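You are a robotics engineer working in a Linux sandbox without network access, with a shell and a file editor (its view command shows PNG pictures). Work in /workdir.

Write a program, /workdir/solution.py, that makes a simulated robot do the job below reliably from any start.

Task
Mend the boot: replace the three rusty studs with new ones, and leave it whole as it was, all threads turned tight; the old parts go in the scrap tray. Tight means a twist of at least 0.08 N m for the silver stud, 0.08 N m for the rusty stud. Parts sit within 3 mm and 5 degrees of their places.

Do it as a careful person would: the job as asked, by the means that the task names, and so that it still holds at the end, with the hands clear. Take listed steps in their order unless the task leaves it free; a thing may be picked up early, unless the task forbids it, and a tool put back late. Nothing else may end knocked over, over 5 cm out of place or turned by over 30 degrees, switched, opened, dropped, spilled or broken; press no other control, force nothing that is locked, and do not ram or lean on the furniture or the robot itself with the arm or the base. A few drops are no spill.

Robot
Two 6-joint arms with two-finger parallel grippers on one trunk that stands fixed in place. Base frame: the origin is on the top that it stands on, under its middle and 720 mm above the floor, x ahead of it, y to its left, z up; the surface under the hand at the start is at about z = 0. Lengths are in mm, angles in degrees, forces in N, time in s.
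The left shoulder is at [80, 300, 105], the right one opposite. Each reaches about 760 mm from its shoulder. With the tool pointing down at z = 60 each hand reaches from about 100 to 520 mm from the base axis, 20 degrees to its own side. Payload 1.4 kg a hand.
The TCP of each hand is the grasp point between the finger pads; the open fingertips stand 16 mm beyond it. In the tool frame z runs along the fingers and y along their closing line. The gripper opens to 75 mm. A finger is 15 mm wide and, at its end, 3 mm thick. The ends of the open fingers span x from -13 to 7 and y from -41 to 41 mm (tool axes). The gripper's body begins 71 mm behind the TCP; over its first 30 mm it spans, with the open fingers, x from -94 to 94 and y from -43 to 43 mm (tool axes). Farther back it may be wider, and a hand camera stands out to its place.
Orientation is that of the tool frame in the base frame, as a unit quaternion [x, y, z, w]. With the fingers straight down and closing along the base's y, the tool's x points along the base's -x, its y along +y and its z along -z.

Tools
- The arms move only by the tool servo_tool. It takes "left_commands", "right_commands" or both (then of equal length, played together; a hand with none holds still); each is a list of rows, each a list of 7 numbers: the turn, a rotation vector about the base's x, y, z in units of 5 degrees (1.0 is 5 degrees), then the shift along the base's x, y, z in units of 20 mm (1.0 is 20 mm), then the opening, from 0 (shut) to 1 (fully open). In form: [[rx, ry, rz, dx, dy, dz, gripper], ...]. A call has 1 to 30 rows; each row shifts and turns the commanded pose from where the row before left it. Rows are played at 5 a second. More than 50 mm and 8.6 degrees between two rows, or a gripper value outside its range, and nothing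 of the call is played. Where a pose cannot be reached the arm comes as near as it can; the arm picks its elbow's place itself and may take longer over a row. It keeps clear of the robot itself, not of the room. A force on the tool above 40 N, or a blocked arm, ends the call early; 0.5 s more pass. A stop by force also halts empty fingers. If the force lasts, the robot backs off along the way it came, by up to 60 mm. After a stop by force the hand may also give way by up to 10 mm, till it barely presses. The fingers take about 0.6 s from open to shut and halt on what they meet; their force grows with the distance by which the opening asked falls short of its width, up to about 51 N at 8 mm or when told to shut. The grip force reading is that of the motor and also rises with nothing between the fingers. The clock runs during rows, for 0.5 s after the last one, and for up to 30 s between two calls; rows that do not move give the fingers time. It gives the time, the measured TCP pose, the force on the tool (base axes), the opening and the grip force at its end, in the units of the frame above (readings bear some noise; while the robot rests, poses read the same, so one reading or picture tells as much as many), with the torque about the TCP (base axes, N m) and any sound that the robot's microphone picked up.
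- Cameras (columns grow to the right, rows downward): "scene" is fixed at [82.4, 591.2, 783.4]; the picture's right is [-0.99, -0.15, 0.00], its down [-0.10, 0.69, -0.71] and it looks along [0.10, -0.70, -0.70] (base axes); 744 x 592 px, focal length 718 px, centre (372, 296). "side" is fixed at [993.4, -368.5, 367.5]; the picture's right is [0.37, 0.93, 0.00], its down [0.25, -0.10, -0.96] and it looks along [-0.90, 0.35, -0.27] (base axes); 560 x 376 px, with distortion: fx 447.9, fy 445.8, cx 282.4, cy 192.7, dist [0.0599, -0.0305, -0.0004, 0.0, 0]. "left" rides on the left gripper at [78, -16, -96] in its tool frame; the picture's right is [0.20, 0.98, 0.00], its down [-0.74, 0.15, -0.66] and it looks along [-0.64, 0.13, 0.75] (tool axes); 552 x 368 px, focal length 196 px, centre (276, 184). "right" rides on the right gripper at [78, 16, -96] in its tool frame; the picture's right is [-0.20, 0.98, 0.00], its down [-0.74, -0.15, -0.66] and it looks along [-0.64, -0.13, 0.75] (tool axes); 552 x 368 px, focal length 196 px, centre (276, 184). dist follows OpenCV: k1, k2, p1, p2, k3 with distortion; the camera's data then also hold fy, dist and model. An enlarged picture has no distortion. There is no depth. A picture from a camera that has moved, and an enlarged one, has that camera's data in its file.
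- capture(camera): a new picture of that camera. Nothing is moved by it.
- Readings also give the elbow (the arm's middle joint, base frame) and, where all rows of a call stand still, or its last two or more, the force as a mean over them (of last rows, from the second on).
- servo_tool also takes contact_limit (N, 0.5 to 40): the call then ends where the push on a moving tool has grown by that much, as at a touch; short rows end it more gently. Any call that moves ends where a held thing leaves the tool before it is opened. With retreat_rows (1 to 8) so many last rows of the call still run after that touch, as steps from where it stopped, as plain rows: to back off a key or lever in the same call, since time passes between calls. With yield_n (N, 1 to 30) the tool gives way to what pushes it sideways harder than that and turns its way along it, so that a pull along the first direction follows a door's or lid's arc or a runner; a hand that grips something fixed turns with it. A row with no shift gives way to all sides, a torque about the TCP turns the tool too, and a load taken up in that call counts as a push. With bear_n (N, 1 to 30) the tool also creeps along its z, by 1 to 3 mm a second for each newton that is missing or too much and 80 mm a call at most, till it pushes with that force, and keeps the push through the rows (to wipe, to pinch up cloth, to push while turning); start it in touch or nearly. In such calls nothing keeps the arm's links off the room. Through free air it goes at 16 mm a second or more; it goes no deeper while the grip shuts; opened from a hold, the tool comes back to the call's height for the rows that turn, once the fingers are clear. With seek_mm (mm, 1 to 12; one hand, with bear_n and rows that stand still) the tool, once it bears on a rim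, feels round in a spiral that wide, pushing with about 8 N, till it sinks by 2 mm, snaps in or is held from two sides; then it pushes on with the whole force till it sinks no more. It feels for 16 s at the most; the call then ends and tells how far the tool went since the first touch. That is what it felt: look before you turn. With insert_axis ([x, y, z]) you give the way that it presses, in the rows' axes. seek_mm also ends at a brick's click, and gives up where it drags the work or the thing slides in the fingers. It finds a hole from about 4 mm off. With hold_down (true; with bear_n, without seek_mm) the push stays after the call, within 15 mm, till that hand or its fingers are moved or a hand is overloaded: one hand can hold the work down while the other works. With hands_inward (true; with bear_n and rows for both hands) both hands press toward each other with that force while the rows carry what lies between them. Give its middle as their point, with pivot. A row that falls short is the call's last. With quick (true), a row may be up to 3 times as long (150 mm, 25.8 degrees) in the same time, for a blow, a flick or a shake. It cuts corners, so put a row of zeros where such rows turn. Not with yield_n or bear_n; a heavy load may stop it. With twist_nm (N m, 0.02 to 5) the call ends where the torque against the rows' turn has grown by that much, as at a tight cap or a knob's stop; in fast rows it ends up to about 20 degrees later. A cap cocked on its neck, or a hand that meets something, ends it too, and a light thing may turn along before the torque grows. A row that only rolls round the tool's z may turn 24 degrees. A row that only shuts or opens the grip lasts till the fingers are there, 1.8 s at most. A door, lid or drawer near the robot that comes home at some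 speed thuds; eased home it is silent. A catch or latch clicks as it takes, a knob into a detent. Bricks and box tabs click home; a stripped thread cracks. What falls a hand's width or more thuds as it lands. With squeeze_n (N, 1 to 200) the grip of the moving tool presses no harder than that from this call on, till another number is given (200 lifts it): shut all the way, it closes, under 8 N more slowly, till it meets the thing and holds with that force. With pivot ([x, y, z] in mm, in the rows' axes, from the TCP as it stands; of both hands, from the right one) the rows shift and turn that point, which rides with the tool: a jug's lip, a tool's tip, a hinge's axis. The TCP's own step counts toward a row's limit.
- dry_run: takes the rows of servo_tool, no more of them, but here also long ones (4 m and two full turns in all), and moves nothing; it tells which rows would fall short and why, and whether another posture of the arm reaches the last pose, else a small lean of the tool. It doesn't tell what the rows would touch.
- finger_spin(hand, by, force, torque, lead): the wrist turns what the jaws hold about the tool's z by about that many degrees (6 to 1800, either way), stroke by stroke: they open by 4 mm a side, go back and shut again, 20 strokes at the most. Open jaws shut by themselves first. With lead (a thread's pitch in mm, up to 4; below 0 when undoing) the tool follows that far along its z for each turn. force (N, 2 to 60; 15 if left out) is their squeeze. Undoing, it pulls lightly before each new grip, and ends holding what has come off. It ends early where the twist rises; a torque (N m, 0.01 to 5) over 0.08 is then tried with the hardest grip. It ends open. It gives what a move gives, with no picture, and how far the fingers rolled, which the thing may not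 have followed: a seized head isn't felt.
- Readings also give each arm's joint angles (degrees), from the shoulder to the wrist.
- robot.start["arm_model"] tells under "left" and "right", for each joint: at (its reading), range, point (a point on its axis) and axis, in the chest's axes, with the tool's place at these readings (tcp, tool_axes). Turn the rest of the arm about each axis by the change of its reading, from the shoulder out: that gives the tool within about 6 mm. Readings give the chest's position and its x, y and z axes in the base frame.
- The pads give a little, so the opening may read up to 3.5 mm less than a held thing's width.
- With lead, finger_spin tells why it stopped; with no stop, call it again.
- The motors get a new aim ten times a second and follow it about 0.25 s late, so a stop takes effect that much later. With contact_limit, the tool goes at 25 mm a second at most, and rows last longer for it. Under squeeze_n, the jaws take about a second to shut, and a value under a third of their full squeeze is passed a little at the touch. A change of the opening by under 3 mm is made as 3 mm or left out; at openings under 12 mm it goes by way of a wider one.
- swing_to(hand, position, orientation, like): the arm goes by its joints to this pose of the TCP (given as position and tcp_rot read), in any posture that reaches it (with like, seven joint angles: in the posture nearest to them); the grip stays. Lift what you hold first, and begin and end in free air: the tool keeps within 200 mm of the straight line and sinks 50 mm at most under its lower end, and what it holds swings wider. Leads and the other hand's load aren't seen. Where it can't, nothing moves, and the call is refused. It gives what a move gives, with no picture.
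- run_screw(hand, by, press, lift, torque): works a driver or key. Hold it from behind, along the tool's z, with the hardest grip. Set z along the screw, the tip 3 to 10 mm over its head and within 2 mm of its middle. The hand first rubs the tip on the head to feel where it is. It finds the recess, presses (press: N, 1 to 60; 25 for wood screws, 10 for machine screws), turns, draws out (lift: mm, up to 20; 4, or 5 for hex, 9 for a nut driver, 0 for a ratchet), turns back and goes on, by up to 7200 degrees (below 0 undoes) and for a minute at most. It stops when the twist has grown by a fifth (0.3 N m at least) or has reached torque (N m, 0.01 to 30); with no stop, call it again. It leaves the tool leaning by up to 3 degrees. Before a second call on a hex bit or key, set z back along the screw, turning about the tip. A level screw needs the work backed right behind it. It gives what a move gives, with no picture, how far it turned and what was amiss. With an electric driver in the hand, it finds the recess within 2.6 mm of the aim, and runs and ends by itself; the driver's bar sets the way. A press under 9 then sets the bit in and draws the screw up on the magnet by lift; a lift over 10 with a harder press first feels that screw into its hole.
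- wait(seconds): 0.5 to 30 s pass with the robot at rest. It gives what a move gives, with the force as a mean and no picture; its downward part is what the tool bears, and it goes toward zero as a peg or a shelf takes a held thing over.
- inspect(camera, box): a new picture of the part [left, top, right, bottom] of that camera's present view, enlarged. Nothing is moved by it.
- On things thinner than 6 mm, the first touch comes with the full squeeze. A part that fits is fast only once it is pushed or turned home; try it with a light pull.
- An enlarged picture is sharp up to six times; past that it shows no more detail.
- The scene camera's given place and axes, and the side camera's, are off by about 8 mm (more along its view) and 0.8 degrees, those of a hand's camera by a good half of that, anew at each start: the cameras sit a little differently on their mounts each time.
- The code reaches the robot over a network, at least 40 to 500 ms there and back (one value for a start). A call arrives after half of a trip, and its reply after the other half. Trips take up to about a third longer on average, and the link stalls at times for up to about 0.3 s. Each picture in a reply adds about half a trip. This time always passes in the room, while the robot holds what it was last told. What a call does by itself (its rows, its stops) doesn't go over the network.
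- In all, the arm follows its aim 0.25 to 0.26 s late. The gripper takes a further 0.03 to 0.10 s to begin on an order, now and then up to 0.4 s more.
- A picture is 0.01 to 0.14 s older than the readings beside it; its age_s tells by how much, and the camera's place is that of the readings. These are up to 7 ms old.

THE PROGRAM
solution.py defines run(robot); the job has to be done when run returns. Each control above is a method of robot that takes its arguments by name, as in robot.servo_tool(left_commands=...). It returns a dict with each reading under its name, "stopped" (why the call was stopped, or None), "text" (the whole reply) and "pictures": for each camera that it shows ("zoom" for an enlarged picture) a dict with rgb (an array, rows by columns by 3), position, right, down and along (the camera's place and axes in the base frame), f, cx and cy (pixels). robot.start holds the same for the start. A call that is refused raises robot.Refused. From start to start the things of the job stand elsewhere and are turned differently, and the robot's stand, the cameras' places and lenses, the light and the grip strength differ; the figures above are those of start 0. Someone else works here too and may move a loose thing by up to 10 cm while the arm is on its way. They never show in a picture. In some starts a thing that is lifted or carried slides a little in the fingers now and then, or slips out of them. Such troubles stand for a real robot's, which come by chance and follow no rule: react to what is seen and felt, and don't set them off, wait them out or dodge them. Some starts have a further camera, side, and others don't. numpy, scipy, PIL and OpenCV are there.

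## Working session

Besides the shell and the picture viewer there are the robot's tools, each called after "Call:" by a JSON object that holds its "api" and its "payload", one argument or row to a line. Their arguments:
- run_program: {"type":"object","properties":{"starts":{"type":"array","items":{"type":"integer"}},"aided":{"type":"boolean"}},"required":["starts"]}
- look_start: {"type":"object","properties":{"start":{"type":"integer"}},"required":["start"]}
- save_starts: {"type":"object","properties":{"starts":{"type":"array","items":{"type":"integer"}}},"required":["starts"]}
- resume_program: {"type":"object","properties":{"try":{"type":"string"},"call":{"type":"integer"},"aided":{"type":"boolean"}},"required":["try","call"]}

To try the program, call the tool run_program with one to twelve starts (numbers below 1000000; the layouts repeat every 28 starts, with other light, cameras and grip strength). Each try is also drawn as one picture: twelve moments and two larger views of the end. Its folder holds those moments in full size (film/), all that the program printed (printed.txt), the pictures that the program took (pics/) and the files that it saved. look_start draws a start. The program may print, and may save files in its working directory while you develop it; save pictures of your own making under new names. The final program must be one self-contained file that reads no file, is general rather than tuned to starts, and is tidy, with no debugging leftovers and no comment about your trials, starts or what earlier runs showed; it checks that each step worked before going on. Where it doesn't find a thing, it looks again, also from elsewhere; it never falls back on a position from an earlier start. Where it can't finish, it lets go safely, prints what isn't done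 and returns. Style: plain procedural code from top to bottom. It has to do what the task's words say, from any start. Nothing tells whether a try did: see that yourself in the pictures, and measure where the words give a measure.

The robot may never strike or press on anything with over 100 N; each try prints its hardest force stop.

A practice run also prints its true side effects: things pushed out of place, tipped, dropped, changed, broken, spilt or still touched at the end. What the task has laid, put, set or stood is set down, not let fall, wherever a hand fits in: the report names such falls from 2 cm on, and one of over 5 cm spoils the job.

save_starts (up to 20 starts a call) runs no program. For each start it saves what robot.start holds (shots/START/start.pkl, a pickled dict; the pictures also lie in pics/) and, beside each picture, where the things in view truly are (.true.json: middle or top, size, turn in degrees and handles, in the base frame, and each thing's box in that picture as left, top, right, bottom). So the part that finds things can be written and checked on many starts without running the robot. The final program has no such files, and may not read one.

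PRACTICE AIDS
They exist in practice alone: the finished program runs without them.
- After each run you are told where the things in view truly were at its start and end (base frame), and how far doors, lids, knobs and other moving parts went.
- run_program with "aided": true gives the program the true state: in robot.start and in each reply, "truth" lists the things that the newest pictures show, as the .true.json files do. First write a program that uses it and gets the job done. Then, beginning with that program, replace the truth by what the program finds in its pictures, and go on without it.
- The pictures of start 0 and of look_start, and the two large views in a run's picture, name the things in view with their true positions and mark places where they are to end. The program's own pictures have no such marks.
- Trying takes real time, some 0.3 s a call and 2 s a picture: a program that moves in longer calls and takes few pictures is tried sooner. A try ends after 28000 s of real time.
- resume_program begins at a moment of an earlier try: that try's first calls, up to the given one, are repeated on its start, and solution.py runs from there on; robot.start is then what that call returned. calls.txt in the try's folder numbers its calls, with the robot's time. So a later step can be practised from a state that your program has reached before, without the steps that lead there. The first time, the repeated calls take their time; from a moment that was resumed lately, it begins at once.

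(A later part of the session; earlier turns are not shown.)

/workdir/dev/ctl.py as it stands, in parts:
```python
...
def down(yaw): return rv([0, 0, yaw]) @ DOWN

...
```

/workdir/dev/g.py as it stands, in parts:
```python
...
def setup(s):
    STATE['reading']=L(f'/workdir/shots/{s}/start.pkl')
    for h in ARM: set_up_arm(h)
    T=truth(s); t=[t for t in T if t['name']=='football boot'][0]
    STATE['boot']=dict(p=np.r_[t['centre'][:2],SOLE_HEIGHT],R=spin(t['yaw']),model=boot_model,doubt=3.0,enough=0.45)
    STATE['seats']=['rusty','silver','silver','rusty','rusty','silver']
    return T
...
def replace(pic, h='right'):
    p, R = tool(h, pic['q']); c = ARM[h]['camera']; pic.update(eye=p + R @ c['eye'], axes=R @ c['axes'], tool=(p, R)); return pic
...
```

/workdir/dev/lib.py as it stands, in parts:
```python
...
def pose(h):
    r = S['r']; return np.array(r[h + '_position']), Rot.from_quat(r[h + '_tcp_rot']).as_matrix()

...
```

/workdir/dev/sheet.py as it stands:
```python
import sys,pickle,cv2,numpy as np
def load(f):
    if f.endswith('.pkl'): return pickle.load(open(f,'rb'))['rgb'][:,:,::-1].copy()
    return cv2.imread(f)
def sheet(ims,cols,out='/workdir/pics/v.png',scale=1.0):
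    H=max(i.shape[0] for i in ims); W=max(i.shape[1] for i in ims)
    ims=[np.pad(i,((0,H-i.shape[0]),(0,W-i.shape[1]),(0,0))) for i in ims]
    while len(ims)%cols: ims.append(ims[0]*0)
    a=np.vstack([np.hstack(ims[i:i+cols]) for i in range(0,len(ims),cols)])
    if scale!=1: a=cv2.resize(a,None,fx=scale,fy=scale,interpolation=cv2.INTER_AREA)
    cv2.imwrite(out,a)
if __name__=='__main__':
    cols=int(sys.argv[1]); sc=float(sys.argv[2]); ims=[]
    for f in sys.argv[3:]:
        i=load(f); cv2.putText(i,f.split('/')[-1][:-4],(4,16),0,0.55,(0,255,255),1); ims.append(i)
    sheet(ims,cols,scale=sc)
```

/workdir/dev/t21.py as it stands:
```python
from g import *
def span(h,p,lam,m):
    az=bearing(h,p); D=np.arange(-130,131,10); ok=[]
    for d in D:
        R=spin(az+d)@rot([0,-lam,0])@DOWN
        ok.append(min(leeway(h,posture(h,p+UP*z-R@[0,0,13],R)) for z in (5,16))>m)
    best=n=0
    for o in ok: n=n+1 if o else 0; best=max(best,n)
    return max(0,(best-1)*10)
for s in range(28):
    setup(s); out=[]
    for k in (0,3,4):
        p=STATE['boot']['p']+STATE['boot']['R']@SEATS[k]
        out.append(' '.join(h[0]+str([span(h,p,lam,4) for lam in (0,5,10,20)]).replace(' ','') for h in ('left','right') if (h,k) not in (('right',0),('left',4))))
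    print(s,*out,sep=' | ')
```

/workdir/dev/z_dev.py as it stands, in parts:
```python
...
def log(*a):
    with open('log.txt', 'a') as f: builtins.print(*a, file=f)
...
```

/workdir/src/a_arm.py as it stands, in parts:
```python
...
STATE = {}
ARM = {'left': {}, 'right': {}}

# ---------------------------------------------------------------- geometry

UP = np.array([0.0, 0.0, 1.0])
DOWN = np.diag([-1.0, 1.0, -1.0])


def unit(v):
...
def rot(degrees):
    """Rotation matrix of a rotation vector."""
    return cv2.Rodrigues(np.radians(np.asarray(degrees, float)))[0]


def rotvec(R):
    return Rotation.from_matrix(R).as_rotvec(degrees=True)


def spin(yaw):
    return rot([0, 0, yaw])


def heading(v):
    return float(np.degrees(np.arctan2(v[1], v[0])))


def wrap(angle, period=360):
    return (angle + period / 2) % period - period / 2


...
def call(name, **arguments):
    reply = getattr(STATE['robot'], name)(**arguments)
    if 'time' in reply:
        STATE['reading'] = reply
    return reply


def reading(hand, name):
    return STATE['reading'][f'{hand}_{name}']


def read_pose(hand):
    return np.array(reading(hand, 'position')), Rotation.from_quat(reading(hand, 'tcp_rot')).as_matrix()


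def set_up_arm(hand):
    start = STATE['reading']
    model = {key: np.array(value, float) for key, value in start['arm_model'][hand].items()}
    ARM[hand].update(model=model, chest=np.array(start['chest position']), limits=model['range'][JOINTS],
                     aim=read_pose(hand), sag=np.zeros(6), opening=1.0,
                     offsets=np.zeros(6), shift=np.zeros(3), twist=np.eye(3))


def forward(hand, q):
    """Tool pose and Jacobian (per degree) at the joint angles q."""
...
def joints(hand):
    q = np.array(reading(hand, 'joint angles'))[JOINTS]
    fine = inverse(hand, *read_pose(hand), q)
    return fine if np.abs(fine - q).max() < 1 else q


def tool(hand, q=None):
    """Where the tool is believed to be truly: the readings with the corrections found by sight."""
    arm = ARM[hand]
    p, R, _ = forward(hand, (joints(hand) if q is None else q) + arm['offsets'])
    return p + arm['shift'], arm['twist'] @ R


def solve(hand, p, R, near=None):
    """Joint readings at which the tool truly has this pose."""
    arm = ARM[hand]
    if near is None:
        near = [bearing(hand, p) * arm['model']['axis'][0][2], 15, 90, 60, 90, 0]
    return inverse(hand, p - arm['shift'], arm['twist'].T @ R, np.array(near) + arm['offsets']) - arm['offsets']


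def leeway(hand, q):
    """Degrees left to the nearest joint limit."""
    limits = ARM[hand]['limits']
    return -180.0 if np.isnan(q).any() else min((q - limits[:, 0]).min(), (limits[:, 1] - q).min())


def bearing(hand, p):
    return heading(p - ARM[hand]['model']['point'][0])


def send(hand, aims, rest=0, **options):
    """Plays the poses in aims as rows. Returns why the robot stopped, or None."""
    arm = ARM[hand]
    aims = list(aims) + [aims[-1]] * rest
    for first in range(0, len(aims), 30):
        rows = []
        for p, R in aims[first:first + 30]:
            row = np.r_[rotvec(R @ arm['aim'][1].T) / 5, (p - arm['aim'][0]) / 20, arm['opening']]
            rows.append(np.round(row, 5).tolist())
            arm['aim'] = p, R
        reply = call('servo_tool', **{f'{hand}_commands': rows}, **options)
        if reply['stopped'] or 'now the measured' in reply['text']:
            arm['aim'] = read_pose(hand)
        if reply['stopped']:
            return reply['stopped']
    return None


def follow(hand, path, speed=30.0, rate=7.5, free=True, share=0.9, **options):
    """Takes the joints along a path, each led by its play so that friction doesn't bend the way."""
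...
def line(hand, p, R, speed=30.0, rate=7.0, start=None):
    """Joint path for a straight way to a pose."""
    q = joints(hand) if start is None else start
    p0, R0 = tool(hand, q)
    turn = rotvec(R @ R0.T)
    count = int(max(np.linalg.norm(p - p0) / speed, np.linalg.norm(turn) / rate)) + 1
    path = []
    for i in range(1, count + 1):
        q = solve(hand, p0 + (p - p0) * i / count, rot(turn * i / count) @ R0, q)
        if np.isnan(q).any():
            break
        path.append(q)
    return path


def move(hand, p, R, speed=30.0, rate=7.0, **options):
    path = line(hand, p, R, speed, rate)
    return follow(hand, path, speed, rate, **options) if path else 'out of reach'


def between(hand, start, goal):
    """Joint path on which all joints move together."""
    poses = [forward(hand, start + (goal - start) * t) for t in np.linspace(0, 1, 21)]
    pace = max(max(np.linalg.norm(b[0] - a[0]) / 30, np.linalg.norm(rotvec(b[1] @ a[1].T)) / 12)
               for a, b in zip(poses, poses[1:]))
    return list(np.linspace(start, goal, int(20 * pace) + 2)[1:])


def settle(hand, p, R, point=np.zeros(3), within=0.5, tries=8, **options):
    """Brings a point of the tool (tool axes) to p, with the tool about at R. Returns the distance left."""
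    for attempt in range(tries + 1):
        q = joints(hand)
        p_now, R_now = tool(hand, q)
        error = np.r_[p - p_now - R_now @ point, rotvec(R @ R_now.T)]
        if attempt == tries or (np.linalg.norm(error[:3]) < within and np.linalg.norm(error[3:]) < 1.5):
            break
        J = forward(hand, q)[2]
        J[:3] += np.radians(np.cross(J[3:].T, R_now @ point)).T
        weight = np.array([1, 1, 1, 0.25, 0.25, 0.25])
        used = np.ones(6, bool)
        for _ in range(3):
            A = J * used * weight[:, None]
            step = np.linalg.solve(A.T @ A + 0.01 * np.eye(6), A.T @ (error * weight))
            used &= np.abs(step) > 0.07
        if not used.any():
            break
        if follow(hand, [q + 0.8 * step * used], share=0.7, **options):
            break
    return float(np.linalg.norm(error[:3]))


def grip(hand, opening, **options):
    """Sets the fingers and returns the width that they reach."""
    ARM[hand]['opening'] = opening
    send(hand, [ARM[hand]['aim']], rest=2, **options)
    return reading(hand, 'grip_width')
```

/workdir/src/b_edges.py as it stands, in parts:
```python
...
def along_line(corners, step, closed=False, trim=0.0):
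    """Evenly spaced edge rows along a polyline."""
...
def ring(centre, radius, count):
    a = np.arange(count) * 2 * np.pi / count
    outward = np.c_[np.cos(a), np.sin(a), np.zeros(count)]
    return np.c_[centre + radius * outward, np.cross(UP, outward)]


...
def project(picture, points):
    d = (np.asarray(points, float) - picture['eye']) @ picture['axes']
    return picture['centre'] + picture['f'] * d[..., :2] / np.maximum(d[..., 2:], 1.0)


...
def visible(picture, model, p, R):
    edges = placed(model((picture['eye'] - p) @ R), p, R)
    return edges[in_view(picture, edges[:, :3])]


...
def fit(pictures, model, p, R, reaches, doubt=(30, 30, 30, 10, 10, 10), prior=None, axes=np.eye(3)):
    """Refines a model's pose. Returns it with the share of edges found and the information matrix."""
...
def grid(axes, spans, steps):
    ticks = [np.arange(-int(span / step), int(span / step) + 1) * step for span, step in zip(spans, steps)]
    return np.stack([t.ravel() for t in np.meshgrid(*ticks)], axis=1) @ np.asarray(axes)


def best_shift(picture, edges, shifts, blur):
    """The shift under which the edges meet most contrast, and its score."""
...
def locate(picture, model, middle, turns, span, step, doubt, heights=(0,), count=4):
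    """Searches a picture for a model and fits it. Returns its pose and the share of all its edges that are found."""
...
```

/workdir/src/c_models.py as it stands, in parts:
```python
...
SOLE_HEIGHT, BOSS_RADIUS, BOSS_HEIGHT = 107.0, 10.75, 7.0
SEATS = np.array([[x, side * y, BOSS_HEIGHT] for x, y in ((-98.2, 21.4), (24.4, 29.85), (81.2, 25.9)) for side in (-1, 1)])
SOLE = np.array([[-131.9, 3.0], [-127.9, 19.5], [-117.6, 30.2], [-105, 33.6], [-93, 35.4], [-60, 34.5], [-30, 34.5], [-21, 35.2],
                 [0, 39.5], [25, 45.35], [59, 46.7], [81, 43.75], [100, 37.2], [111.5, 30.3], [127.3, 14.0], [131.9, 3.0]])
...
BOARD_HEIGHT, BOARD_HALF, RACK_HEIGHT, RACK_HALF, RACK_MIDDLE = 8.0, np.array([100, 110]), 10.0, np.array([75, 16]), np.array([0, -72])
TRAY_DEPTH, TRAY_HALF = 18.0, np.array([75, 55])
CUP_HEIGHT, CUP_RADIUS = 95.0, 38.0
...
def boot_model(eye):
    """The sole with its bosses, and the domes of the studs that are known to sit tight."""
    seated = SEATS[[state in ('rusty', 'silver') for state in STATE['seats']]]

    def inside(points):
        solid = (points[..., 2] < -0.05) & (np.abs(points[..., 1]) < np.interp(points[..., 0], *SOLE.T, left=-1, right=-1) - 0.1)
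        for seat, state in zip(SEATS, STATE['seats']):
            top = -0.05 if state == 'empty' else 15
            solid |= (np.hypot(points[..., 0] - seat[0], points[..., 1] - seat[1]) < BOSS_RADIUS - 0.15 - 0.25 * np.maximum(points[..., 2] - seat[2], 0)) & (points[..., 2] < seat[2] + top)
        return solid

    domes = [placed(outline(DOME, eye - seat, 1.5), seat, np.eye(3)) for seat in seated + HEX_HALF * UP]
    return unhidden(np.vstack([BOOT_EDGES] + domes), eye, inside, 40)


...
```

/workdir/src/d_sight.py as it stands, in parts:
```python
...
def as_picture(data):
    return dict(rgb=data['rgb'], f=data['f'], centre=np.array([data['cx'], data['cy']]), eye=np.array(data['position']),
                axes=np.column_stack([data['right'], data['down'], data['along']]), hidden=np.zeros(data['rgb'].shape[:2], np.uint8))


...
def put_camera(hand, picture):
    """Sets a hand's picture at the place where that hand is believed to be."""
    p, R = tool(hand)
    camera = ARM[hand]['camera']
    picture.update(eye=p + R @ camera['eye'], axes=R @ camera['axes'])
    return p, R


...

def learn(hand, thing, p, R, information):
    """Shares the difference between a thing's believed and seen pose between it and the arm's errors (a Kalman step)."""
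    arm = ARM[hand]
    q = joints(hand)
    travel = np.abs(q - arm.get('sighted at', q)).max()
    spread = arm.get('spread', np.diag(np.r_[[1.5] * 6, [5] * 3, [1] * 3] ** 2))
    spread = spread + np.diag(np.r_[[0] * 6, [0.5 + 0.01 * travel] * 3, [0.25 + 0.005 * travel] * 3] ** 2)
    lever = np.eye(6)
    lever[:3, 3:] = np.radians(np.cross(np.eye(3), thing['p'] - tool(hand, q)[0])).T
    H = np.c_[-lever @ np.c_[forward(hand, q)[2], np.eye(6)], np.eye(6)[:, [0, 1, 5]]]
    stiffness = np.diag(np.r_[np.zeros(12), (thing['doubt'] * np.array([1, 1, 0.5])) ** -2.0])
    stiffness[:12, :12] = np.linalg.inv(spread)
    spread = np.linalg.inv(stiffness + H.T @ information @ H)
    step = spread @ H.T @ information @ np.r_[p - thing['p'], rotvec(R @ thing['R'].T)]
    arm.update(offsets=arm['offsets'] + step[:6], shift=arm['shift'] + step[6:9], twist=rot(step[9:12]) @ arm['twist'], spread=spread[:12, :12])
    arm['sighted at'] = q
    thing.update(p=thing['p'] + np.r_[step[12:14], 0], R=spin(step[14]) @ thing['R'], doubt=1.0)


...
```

```bash
cd /workdir
python3 - <<'EOF'
s=open('src/a_arm.py').read()
s=s.replace('''ARM = {'left': {}, 'right': {}}

''','''ARM = {'left': {}, 'right': {}}


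class Trouble(Exception):
    """A step didn't work and has to be begun again."""


''')
s=s.replace('''def heading(v):''','''def facing(yaw, lean=0.0):
    """Tool axes with the camera looking toward yaw, and the fingers leaning that way from straight down."""
    return spin(yaw) @ rot([0, -lean, 0]) @ DOWN


def heading(v):''')
s=s.replace('''    reply = getattr(STATE['robot'], name)(**arguments)
''','''    try:
        reply = getattr(STATE['robot'], name)(**arguments)
    except STATE['robot'].Refused as refusal:
        raise Trouble(f'{name} was refused: {refusal}') from None
''')
s=s.replace('''def solve(hand, p, R, near=None):
    """Joint readings at which the tool truly has this pose."""
    arm = ARM[hand]
    if near is None:
        near = [bearing(hand, p) * arm['model']['axis'][0][2], 15, 90, 60, 90, 0]
''','''def solve(hand, p, R, near=None):
    """Joint readings at which the tool truly has this pose."""
    arm = ARM[hand]
    if near is None:
        turn = bearing(hand, p + R @ [-44, 0, -170])
        pitch, swing, roll = Rotation.from_matrix(spin(-turn) @ R @ DOWN).as_euler('YXZ', degrees=True)
        near = [turn, 10, 105, 65 + pitch, 90 - swing, -roll]
''')
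s=s.replace('''"""Plays the poses in aims as rows. Returns why the robot stopped, or None."""''','''"""Plays the poses in aims as rows. Tells whether the twist that was watched for ended them."""''')
s=s.replace('''        if reply['stopped']:
            return reply['stopped']
    return None
''','''        if reply['stopped']:
            if 'twist_nm' in options and 'torque grew' in reply['stopped']:
                return True
            raise Trouble(reply['stopped'])
    return False
''')
s=s.replace('''        if np.isnan(q).any():
            break
        path.append(q)
    return path
''','''        if np.isnan(q).any():
            raise Trouble('a place is out of reach')
        path.append(q)
    return path
''')
s=s.replace('''    path = line(hand, p, R, speed, rate)
    return follow(hand, path, speed, rate, **options) if path else 'out of reach'
''','''    follow(hand, line(hand, p, R, speed, rate), speed, rate, **options)
''')
a=s.index('def settle('); b=s.index('def grip(')
s=s[:a]+'''def settle(hand, p, R, point, within, tries):
    """Brings a point of the tool (tool axes) to p, with the tool about at R, by small steps of as few joints as will do."""
    for _ in range(tries):
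        q = joints(hand)
        p_now, R_now = tool(hand, q)
        error = np.r_[p - p_now - R_now @ point, rotvec(R @ R_now.T)]
        if np.linalg.norm(error[:3]) < within and np.linalg.norm(error[3:]) < 2.5:
            return
        J = forward(hand, q)[2]
        J[:3] += np.radians(np.cross(J[3:].T, R_now @ point)).T
        weight = np.array([1, 1, 1, 0.25, 0.25, 0.25])
        used = np.ones(6, bool)
        for _ in range(3):
            A = J * used * weight[:, None]
            step = np.linalg.solve(A.T @ A + 0.01 * np.eye(6), A.T @ (error * weight))
            used &= np.abs(step) > 0.07
        follow(hand, [q + 0.8 * step * used], share=0.7)


'''+s[b:]
s=s[:s.index('def grip(')]+'''def open_to(hand, width):
    ARM[hand]['opening'] = min(1.0, width / 75)
    send(hand, [ARM[hand]['aim']], rest=1)


def shut(hand, squeeze):
    """Shuts the fingers and returns the width that they reach."""
    ARM[hand]['opening'] = 0.0
    send(hand, [ARM[hand]['aim']], rest=2, squeeze_n=squeeze)
    return reading(hand, 'grip_width')
'''
open('src/a_arm.py','w').write(s)
EOF
cat > dev/t22.py <<'EOF'
from g import *
setup(0); rng=np.random.default_rng(0)
for h in ARM:
    print(ARM[h]['model']['axis'].round(2).tolist(), ARM[h]['limits'].tolist())
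    n=ok=0; t=time.time()
    for i in range(600):
        q=rng.uniform([-60,-30,50,0,25,-115],[80,70,150,88,155,115]); p,R=tool(h,q)
        if p[2]<0 or p[2]>260 or R[2,2]>-0.4 or np.hypot(p[0]-60,abs(p[1])-300)<110 or abs(wrap(bearing(h,p)-q[0]))>70: continue
        n+=1; ok+=np.abs(solve(h,p,R)-q).max()<0.5
    print(h,n,ok,(time.time()-t)/n)
turns=lambda n,step:[spin(a) for a in range(0,n,step)]
for s in range(28):
    T=setup(s); out=[]
    pic=as_picture(STATE['reading']['pictures']['scene']); STATE['seats']=['silver']*6
    for name,model,c,tn,span in (('football boot',boot_model,[300,0,107],turns(360,4),560),('stud board',board_model,[300,0,8],turns(360,4),560),('scrap tray',tray_model,[300,0,30],turns(180,4),560)):
        t=time.time(); p,R,q=locate(pic,model,np.array(c,float),tn,span,2.5,(20,20,2,1,1,10),count=8)
        b=([t for t in T if t['name']==name]+[dict(centre=[0,0],yaw=0)])[0]
        out.append(f"{name[-5:]} q{q:.2f} {np.linalg.norm(p[:2]-b['centre'][:2]):.0f} {wrap(heading(R[:,0])-b['yaw']):.0f} t{time.time()-t:.1f}")
    print(s,*out,sep=' | ',end='\n' if s%2 else '  ##  ')
EOF
cd dev && python3 t22.py
```

```text
[[0.0, 0.0, -1.0], [0.01, 1.0, 0.0], [0.0, 0.0, 0.0], [0.01, 1.0, 0.0], [0.01, 1.0, 0.0], [1.0, -0.01, -0.01], [0.01, 0.01, 1.0]] [[-148.0, 173.0], [-88.0, 118.0], [2.0, 175.0], [-88.0, 88.0], [2.0, 178.0], [-118.0, 118.0]]
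left 96 70 0.0030791337291399636
[[0.0, 0.0, 1.0], [-0.01, 1.0, 0.0], [0.0, 0.0, 0.0], [-0.01, 1.0, 0.0], [-0.01, 1.0, 0.0], [-1.0, -0.01, 0.02], [-0.02, 0.01, -1.0]] [[-148.0, 173.0], [-88.0, 118.0], [2.0, 175.0], [-88.0, 88.0], [2.0, 178.0], [-118.0, 118.0]]
right 218 218 0.001513399115396202
0 |  boot q0.79 3 0 t1.6 | board q0.73 7 -0 t1.3 |  tray q0.70 5 -179 t1.0  ##  1 |  boot q0.69 23 0 t1.6 | board q0.64 24 1 t1.3 |  tray q0.68 765 42 t1.0
2 |  boot q0.77 10 -1 t1.6 | board q0.53 9 0 t1.4 |  tray q0.65 11 1 t0.9  ##  3 |  boot q0.74 8 -1 t1.6 | board q0.72 13 -1 t1.3 |  tray q0.71 11 179 t0.9
4 |  boot q0.76 12 -1 t1.5 | board q0.61 16 0 t1.3 |  tray q0.66 18 0 t0.9  ##  5 |  boot q0.72 16 1 t1.6 | board q0.61 23 0 t1.2 |  tray q0.61 21 0 t1.0
6 |  boot q0.73 12 0 t1.5 | board q0.68 13 -0 t1.3 |  tray q0.69 14 180 t0.9  ##  7 |  boot q0.74 9 1 t1.6 | board q0.75 12 0 t1.3 |  tray q0.64 13 180 t1.0
8 |  boot q0.77 8 -1 t1.6 | board q0.69 16 -2 t1.3 |  tray q0.60 15 179 t1.0  ##  9 |  boot q0.78 10 -1 t1.6 | board q0.71 12 -1 t1.3 |  tray q0.59 13 179 t0.9
10 |  boot q0.72 9 0 t1.6 | board q0.61 12 0 t1.3 |  tray q0.76 19 180 t0.9  ##  11 |  boot q0.71 17 -1 t1.5 | board q0.59 18 0 t1.2 |  tray q0.64 16 -1 t0.9
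12 |  boot q0.77 16 1 t1.5 | board q0.57 11 1 t1.3 |  tray q0.66 11 -179 t0.9  ##  13 |  boot q0.82 21 1 t1.5 | board q0.81 20 -0 t1.3 |  tray q0.66 19 180 t0.9
14 |  boot q0.74 32 0 t1.7 | board q0.39 582 104 t1.4 |  tray q0.60 41 0 t0.9  ##  15 |  boot q0.76 6 0 t1.7 | board q0.53 8 -0 t1.4 |  tray q0.65 7 -179 t1.0
16 |  boot q0.85 12 0 t1.6 | board q0.51 16 0 t1.3 |  tray q0.55 7 180 t0.9  ##  17 |  boot q0.74 27 -0 t1.5 | board q0.68 43 -0 t1.3 |  tray q0.61 45 180 t0.9
18 |  boot q0.71 11 -0 t1.6 | board q0.65 16 1 t1.4 |  tray q0.76 8 0 t0.9  ##  19 |  boot q0.79 33 1 t1.5 | board q0.75 20 1 t1.2 |  tray q0.79 26 -179 t0.9
20 |  boot q0.76 7 1 t1.5 | board q0.68 9 1 t1.3 |  tray q0.64 13 -179 t0.9  ##  21 |  boot q0.74 22 0 t1.5 | board q0.65 36 0 t1.4 |  tray q0.74 37 1 t0.9
22 |  boot q0.81 19 -0 t1.5 | board q0.50 18 -0 t1.3 |  tray q0.57 584 137 t0.9  ##  23 |  boot q0.76 8 1 t1.6 | board q0.65 8 0 t1.3 |  tray q0.70 11 -180 t1.0
24 |  boot q0.72 6 -0 t1.5 | board q0.77 4 0 t1.3 |  tray q0.64 3 -178 t0.9  ##  25 |  boot q0.72 28 -0 t1.5 | board q0.73 589 -90 t1.3 |  tray q0.64 26 -179 t0.9
26 |  boot q0.73 37 1 t1.6 | board q0.60 555 -89 t1.3 |  tray q0.78 33 180 t0.9  ##  27 |  boot q0.71 18 -1 t1.6 | board q0.75 25 0 t1.3 |  tray q0.69 25 -179 t1.0
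```

```bash
cd /workdir && python3 - <<'EOF'
s=open('src/a_arm.py').read()
s=s.replace('''        near = [turn, 10, 105, 65 + pitch, 90 - swing, -roll]
''','''        mirror = arm['model']['axis'][0][2]
        near = [mirror * turn, 10, 105, 65 + pitch, 90 - mirror * swing, -mirror * roll]
''')
s=s.replace('''                     aim=read_pose(hand), sag=np.zeros(6), opening=1.0,
                     offsets=np.zeros(6), shift=np.zeros(3), twist=np.eye(3))''','''                     aim=read_pose(hand), sag=np.zeros(6), opening=1.0,
                     offsets=np.zeros(6), shift=np.zeros(3), twist=np.eye(3))
    ARM[hand]['sighted at'] = joints(hand)''')
s=s.replace("ARM = {'left': {}, 'right': {}}","ARM = {'left': {'slots': np.arange(12)}, 'right': {'slots': np.arange(12, 24)}}")
open('src/a_arm.py','w').write(s)

s=open('src/c_models.py').read()
s=s.replace("seated = SEATS[[state in ('rusty', 'silver') for state in STATE['seats']]]","seated = SEATS[[state in ('rusty', 'silver', 'unknown') for state in STATE['seats']]]")
open('src/c_models.py','w').write(s)

s=open('src/d_sight.py').read()
s=s[:s.index('def learn(')]+'''def tints(rgb):
    """How much redder than green, and how much greener than blue, colours are."""
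    red, green, blue = np.moveaxis(np.log(np.asarray(rgb, np.float32) + 8), -1, 0)
    return red - green, green - blue


def is_rust(rgb):
    red, yellow = tints(rgb)
    return (red > 0.42) & (yellow > 0.15)


def is_green(rgb):
    red, yellow = tints(rgb)
    return (red < -0.22) & (yellow > 0.12)


def is_wood(rgb):
    red, yellow = tints(rgb)
    return (red > 0.08) & (red < 0.45) & (yellow > 0.18)


def colour_at(picture, p, radius):
    """The middling colour of what a picture shows round a point."""
    offsets = grid(picture['axes'].T[:2], [radius, radius], [radius / 3] * 2)
    pixels = np.clip(project(picture, p + offsets).astype(int), 0, np.array(picture['hidden'].shape[::-1]) - 1)
    return np.median(picture['rgb'][pixels[:, 1], pixels[:, 0]], axis=0)


def only_near(picture, colour):
    """The picture with everything masked that isn't near this colour."""
    if colour is None:
        return picture
    patches = cv2.morphologyEx(colour(cv2.blur(picture['rgb'], (3, 3))).astype(np.uint8), cv2.MORPH_OPEN, np.ones((3, 3)))
    return dict(picture, hidden=picture['hidden'] | (1 - cv2.dilate(patches, np.ones((19, 19)))))


# ---------------------------------------------------------------- keeping track of the boot, the board and the arms' errors

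BOOT = dict(name='boot', model=boot_model, height=SOLE_HEIGHT, colour=None, slots=np.arange(24, 27))
BOARD = dict(name='board', model=board_model, height=BOARD_HEIGHT, colour=is_wood, slots=np.arange(27, 30))
TRAY = dict(name='scrap tray', model=tray_model, height=BOARD_HEIGHT + 4 + TRAY_DEPTH, colour=is_green)
FIRST_SPREAD = np.diag(np.r_[([1.5] * 6 + [5] * 3 + [1] * 3) * 2, [25, 25, 2] * 2] ** 2)


def learn(hand, thing, p, R, information):
    """Shares the difference between a thing's believed and seen pose between it and the arm's errors (a Kalman step)."""
    arm, q = ARM[hand], joints(hand)
    moved = np.abs(q - arm['sighted at']).max()
    strayed = max(0.0, np.linalg.norm((p - thing['p'])[:2]) - 12)
    own, spread = np.r_[arm['slots'], thing['slots']], STATE['spread']
    spread[own, own] += np.r_[[0] * 6, [0.5 + 0.01 * moved] * 3, [0.25 + 0.005 * moved] * 3, [0.5 + strayed] * 2, 0.25 + strayed / 3] ** 2
    lever = np.eye(6)
    lever[:3, 3:] = np.radians(np.cross(np.eye(3), thing['p'] - tool(hand, q)[0])).T
    H = np.zeros((6, len(spread)))
    H[:, own] = np.c_[-lever @ np.c_[forward(hand, q)[2], np.eye(6)], np.eye(6)[:, [0, 1, 5]]]
    spread = STATE['spread'] = np.linalg.inv(np.linalg.inv(spread) + H.T @ information @ H)
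    step = spread @ H.T @ information @ np.r_[p - thing['p'], rotvec(R @ thing['R'].T)]
    arm['sighted at'] = q
    for other in ARM.values():
        offsets, shift, twist = np.split(step[other['slots']], [6, 9])
        other.update(offsets=other['offsets'] + offsets, shift=other['shift'] + shift, twist=rot(twist) @ other['twist'])
    for other in (BOOT, BOARD):
        if 'p' in other:
            x, y, yaw = step[other['slots']]
            other.update(p=other['p'] + [x, y, 0], R=spin(yaw) @ other['R'])


def refind(picture, thing):
    """Fits a thing to a picture, searching ever more widely round its believed pose."""
    model, p, R = thing['model'], thing['p'], thing['R']
    edges = visible(picture, model, p, R)
    if len(edges) < 50:
        return p, R, 0.0, None
    fits = [fit([picture], model, p, R, [8, 6, 4, 3, 2, 2], (15, 15, 15, 3, 3, 5))]
    if fits[-1][2] < 0.6:
        shift, _ = best_shift(picture, edges[::3], grid(np.eye(3), [24, 24, 18], [2, 2, 3]), 2.5)
        fits.append(fit([picture], model, p + shift, R, [12, 10, 8, 6, 4, 3, 2, 2], (15, 15, 15, 3, 3, 5)))
    if fits[-1][2] < 0.6:
        turns = [spin(yaw) @ R for yaw in range(-44, 45, 4)]
        p, R, _ = locate(only_near(picture, thing['colour']), model, p, turns, 130, 2.5, (20, 20, 10, 2, 2, 10), (-14, 0, 14), 2)
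        if len(visible(picture, model, p, R)) > 0.6 * len(edges):
            fits.append(fit([picture], model, p, R, [4, 3, 2, 2], (15, 15, 15, 3, 3, 5)))
    return max(fits, key=lambda result: result[2])


def sight(hand, thing, picture):
    """Corrects the believed poses of a hand and of the boot or board by a picture. Tells whether that thing is in it."""
    p, R, quality, information = refind(picture, thing)
    if quality < 0.48 or R[2, 2] < 0.99:
        return False
    for _ in range(2):
        p_old, R_old = tool(hand)
        learn(hand, thing, p, R, information)
        p_new, R_new = put_camera(hand, picture)
        p, R = p_new + R_new @ R_old.T @ (p - p_old), R_new @ R_old.T @ R
        if np.linalg.norm(p_new - p_old) < 2:
            break
    return True


def spot_tray(picture):
    """Sets the tray's pose from a picture, if it shows there."""
    turns = [spin(yaw) for yaw in range(0, 180, 4)]
    p, R, quality = locate(only_near(picture, is_green), tray_model, np.r_[TRAY['p'][:2], TRAY['height']], turns, 140, 2.5, (20, 20, 3, 2, 2, 10))
    if quality > 0.5:
        TRAY.update(p=p, R=spin(heading(R[:, 0])))
    return quality > 0.5


def spot_cup(picture):
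    """Notes a cup that a picture shows within the right arm's reach."""
    middle = np.r_[picture['eye'][:2], CUP_HEIGHT]
    p, _, quality = locate(picture, cup_model, middle, [np.eye(3)], 330, 2.5, (20, 20, 6, 2, 2, 1), (-8, 0, 8))
    if quality > 0.6:
        STATE['cups'] = [cup for cup in STATE['cups'] if np.linalg.norm(cup - p) > 2 * CUP_RADIUS] + [p]
'''
open('src/d_sight.py','w').write(s)
EOF
cat > src/e_ways.py <<'EOF'


# ---------------------------------------------------------------- choosing poses and ways

CLEAR_HEIGHT = 155.0        # above the boot's studs and whatever stands round the work
POSTS = [(0, 0, 32, 2000), (60, 300, 60, 170), (60, -300, 60, 170)]     # the mast and the arms' feet: x, y, radius, height
PARKED = {'left': (35, 230), 'right': (-10, 200)}                       # bearing and distance from the arm's foot


def hand_points(width):
    """Points on the outside of a gripper, its camera and its wrist, in tool axes."""
    half, lines = width / 2, []
    for side in (-1, 1):
        for y in side * np.array([[half] * 4, [half + 3, half + 8, half + 20, 43]]):
            lines.append(np.c_[[6, 6, 6, -6, -31, -56, -94], y[[2, 1, 0, 0, 1, 2, 3]], [-40, -11, 16, 16, -11, -40, -68]])
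    lines += [[[x0, -y, z], [x1, -y, z], [x1, y, z], [x0, y, z], [x0, -y, z]]
              for x0, x1, y, z in ((-94, 8, 43, -68), (-94, 8, 43, -100), (65, 100, 34, -95), (65, 100, 34, -125))]
    corners = [np.array(line, float) for line in lines]
    return np.vstack(corners + [along_line(line, 6)[:, :3] for line in corners] + [ring([-44, 0, z], 36, 12)[:, :3] for z in (-130, -170, -210)])


def outside_box(points, thing, middle, half):
    """Level distance of points from a rectangle in a thing's axes; below zero inside."""
    return (np.abs(((points - thing['p']) @ thing['R'])[..., :2] - middle) - half).max(axis=-1)


def outside_sole(points):
    x, y, _ = np.moveaxis((points - BOOT['p']) @ BOOT['R'], -1, 0)
    return np.maximum(np.abs(y) - np.interp(x, *SOLE.T), np.abs(x) - SOLE[-1, 0])


def seat(k, height=0.0):
    return BOOT['p'] + BOOT['R'] @ SEATS[k] + UP * height


def ground(p):
    """Height of what a stud at p lies on."""
    if p[2] > SOLE_HEIGHT / 2:
        return SOLE_HEIGHT
    if outside_box(p, TRAY, 0, TRAY_HALF) < 0:
        return TRAY['p'][2] - TRAY_DEPTH
    if outside_box(p, BOARD, RACK_MIDDLE, RACK_HALF) < 0:
        return BOARD_HEIGHT + RACK_HEIGHT
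    return BOARD_HEIGHT if outside_box(p, BOARD, 0, BOARD_HALF) < 0 else 0.0


def room(points, floor, spare=None, studs=()):
    """The least gap between a hand's points and what stands above the floor level; gaps to low things count double."""
    z = points[:, 2]

    def post(x, y, radius, height):
        return np.maximum(np.hypot(points[:, 0] - x, points[:, 1] - y) - radius, z - height).min()

    gaps = [post(*numbers) for numbers in POSTS] + [post(x, y, CUP_RADIUS + 3, CUP_HEIGHT + 3) for x, y, _ in STATE['cups']]
    gaps += [post(*seat(k)[:2], 10, seat(k, 0 if state == 'empty' else 19)[2]) for k, state in enumerate(STATE['seats']) if k != spare]
    gaps.append(np.maximum(outside_sole(points), z - SOLE_HEIGHT + (10 if floor >= SOLE_HEIGHT else 0)).min())
    low = [(outside_box(points, BOARD, 0, BOARD_HALF), BOARD_HEIGHT), (outside_box(points, BOARD, RACK_MIDDLE, RACK_HALF), BOARD_HEIGHT + RACK_HEIGHT),
           (np.abs(outside_box(points, TRAY, 0, TRAY_HALF - 2)) - 3, TRAY['p'][2])]
    low += [(np.linalg.norm((points - p)[:, :2], axis=1) - 12, p[2] + 9) for p in studs]
    return min(gaps + [2 * np.maximum(beside, z - top).min() for beside, top in low if top > floor + 1])


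def choose(hand, options, floor, spare=None, studs=(), rise=0.0):
    """The best of the options (cost, p, R, opening), by the room round the hand and the leeway of its joints."""
    shapes = {width: hand_points(width) for width in {option[3] for option in options}}
    rooms = [min(10.0, room(shapes[width] @ R.T + p, floor, spare, studs)) for _, p, R, width in options]
    best, best_merit = None, -np.inf
    for gap, (cost, p, R, width) in sorted(zip(rooms, options), key=lambda pair: pair[1][0] - pair[0]):
        if gap > 0 and gap - cost > best_merit:
            gap = min([gap] + [1.5 * leeway(hand, solve(hand, p + UP * height, R)) for height in {0, rise}])
            if gap > 0 and gap - cost > best_merit:
                best, best_merit = (p, R, width), gap - cost
    return best


def leaning(hand, p, R):
    """Joint angles for a pose, with the tool leaning outward by as little as the wrist needs."""
    axis = spin(bearing(hand, p)) @ [0, -1, 0]
    for lean in range(0, 70, 3):
        q = solve(hand, p, rot(axis * lean) @ R)
        if q[3] < ARM[hand]['limits'][3, 1] - 2:
            return np.clip(q, *(ARM[hand]['limits'] + [1, -1]).T)
    raise Trouble('a place is out of reach')


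def lowest(hand, q):
    p, R = tool(hand, q)
    return p[2] + (np.array([[6, 0, 25], [-6, 0, 25], [-94, 43, -68], [-94, -43, -68], [100, 32, -95], [100, -32, -95]]) @ R[2]).min()


def raised(hand, q):
    """Joint angles that lift the hand clear of everything."""
    p, R = tool(hand, q)
    return q if lowest(hand, q) > CLEAR_HEIGHT else leaning(hand, p + UP * (CLEAR_HEIGHT - lowest(hand, q)), R)


def travel(hand, p, R):
    """Goes up, over everything and down again to a pose, after parking the other hand."""
    other = 'left' if hand == 'right' else 'right'
    if not ARM[other].get('parked'):
        park(other)
    go_over(hand, p, R)


def go_over(hand, p, R):
    ARM[hand]['parked'] = False
    goal = leaning(hand, p, R)
    rise, above = raised(hand, joints(hand)), raised(hand, goal)
    over = between(hand, rise, above)
    for q in over:
        q[2] += max(0, CLEAR_HEIGHT - lowest(hand, q)) / min(-2.0, forward(hand, q)[2][2, 2])
    follow(hand, line(hand, *tool(hand, rise), rate=12) + over + line(hand, *tool(hand, goal), rate=12, start=above), rate=12)
    if np.linalg.norm(tool(hand)[0] - tool(hand, goal)[0]) > 25:
        raise Trouble(f'the {hand} hand fell short of its place')


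def aloft(hand, yaw, distance):
    """A pose high above the table at this bearing and distance from an arm's foot."""
    return np.r_[ARM[hand]['model']['point'][0][:2], CLEAR_HEIGHT + 26] + spin(yaw) @ [distance, 0, 0], facing(yaw)


def park(hand):
    go_over(hand, *aloft(hand, *PARKED[hand]))
    ARM[hand]['parked'] = True
EOF
```

```text
(no output)
```

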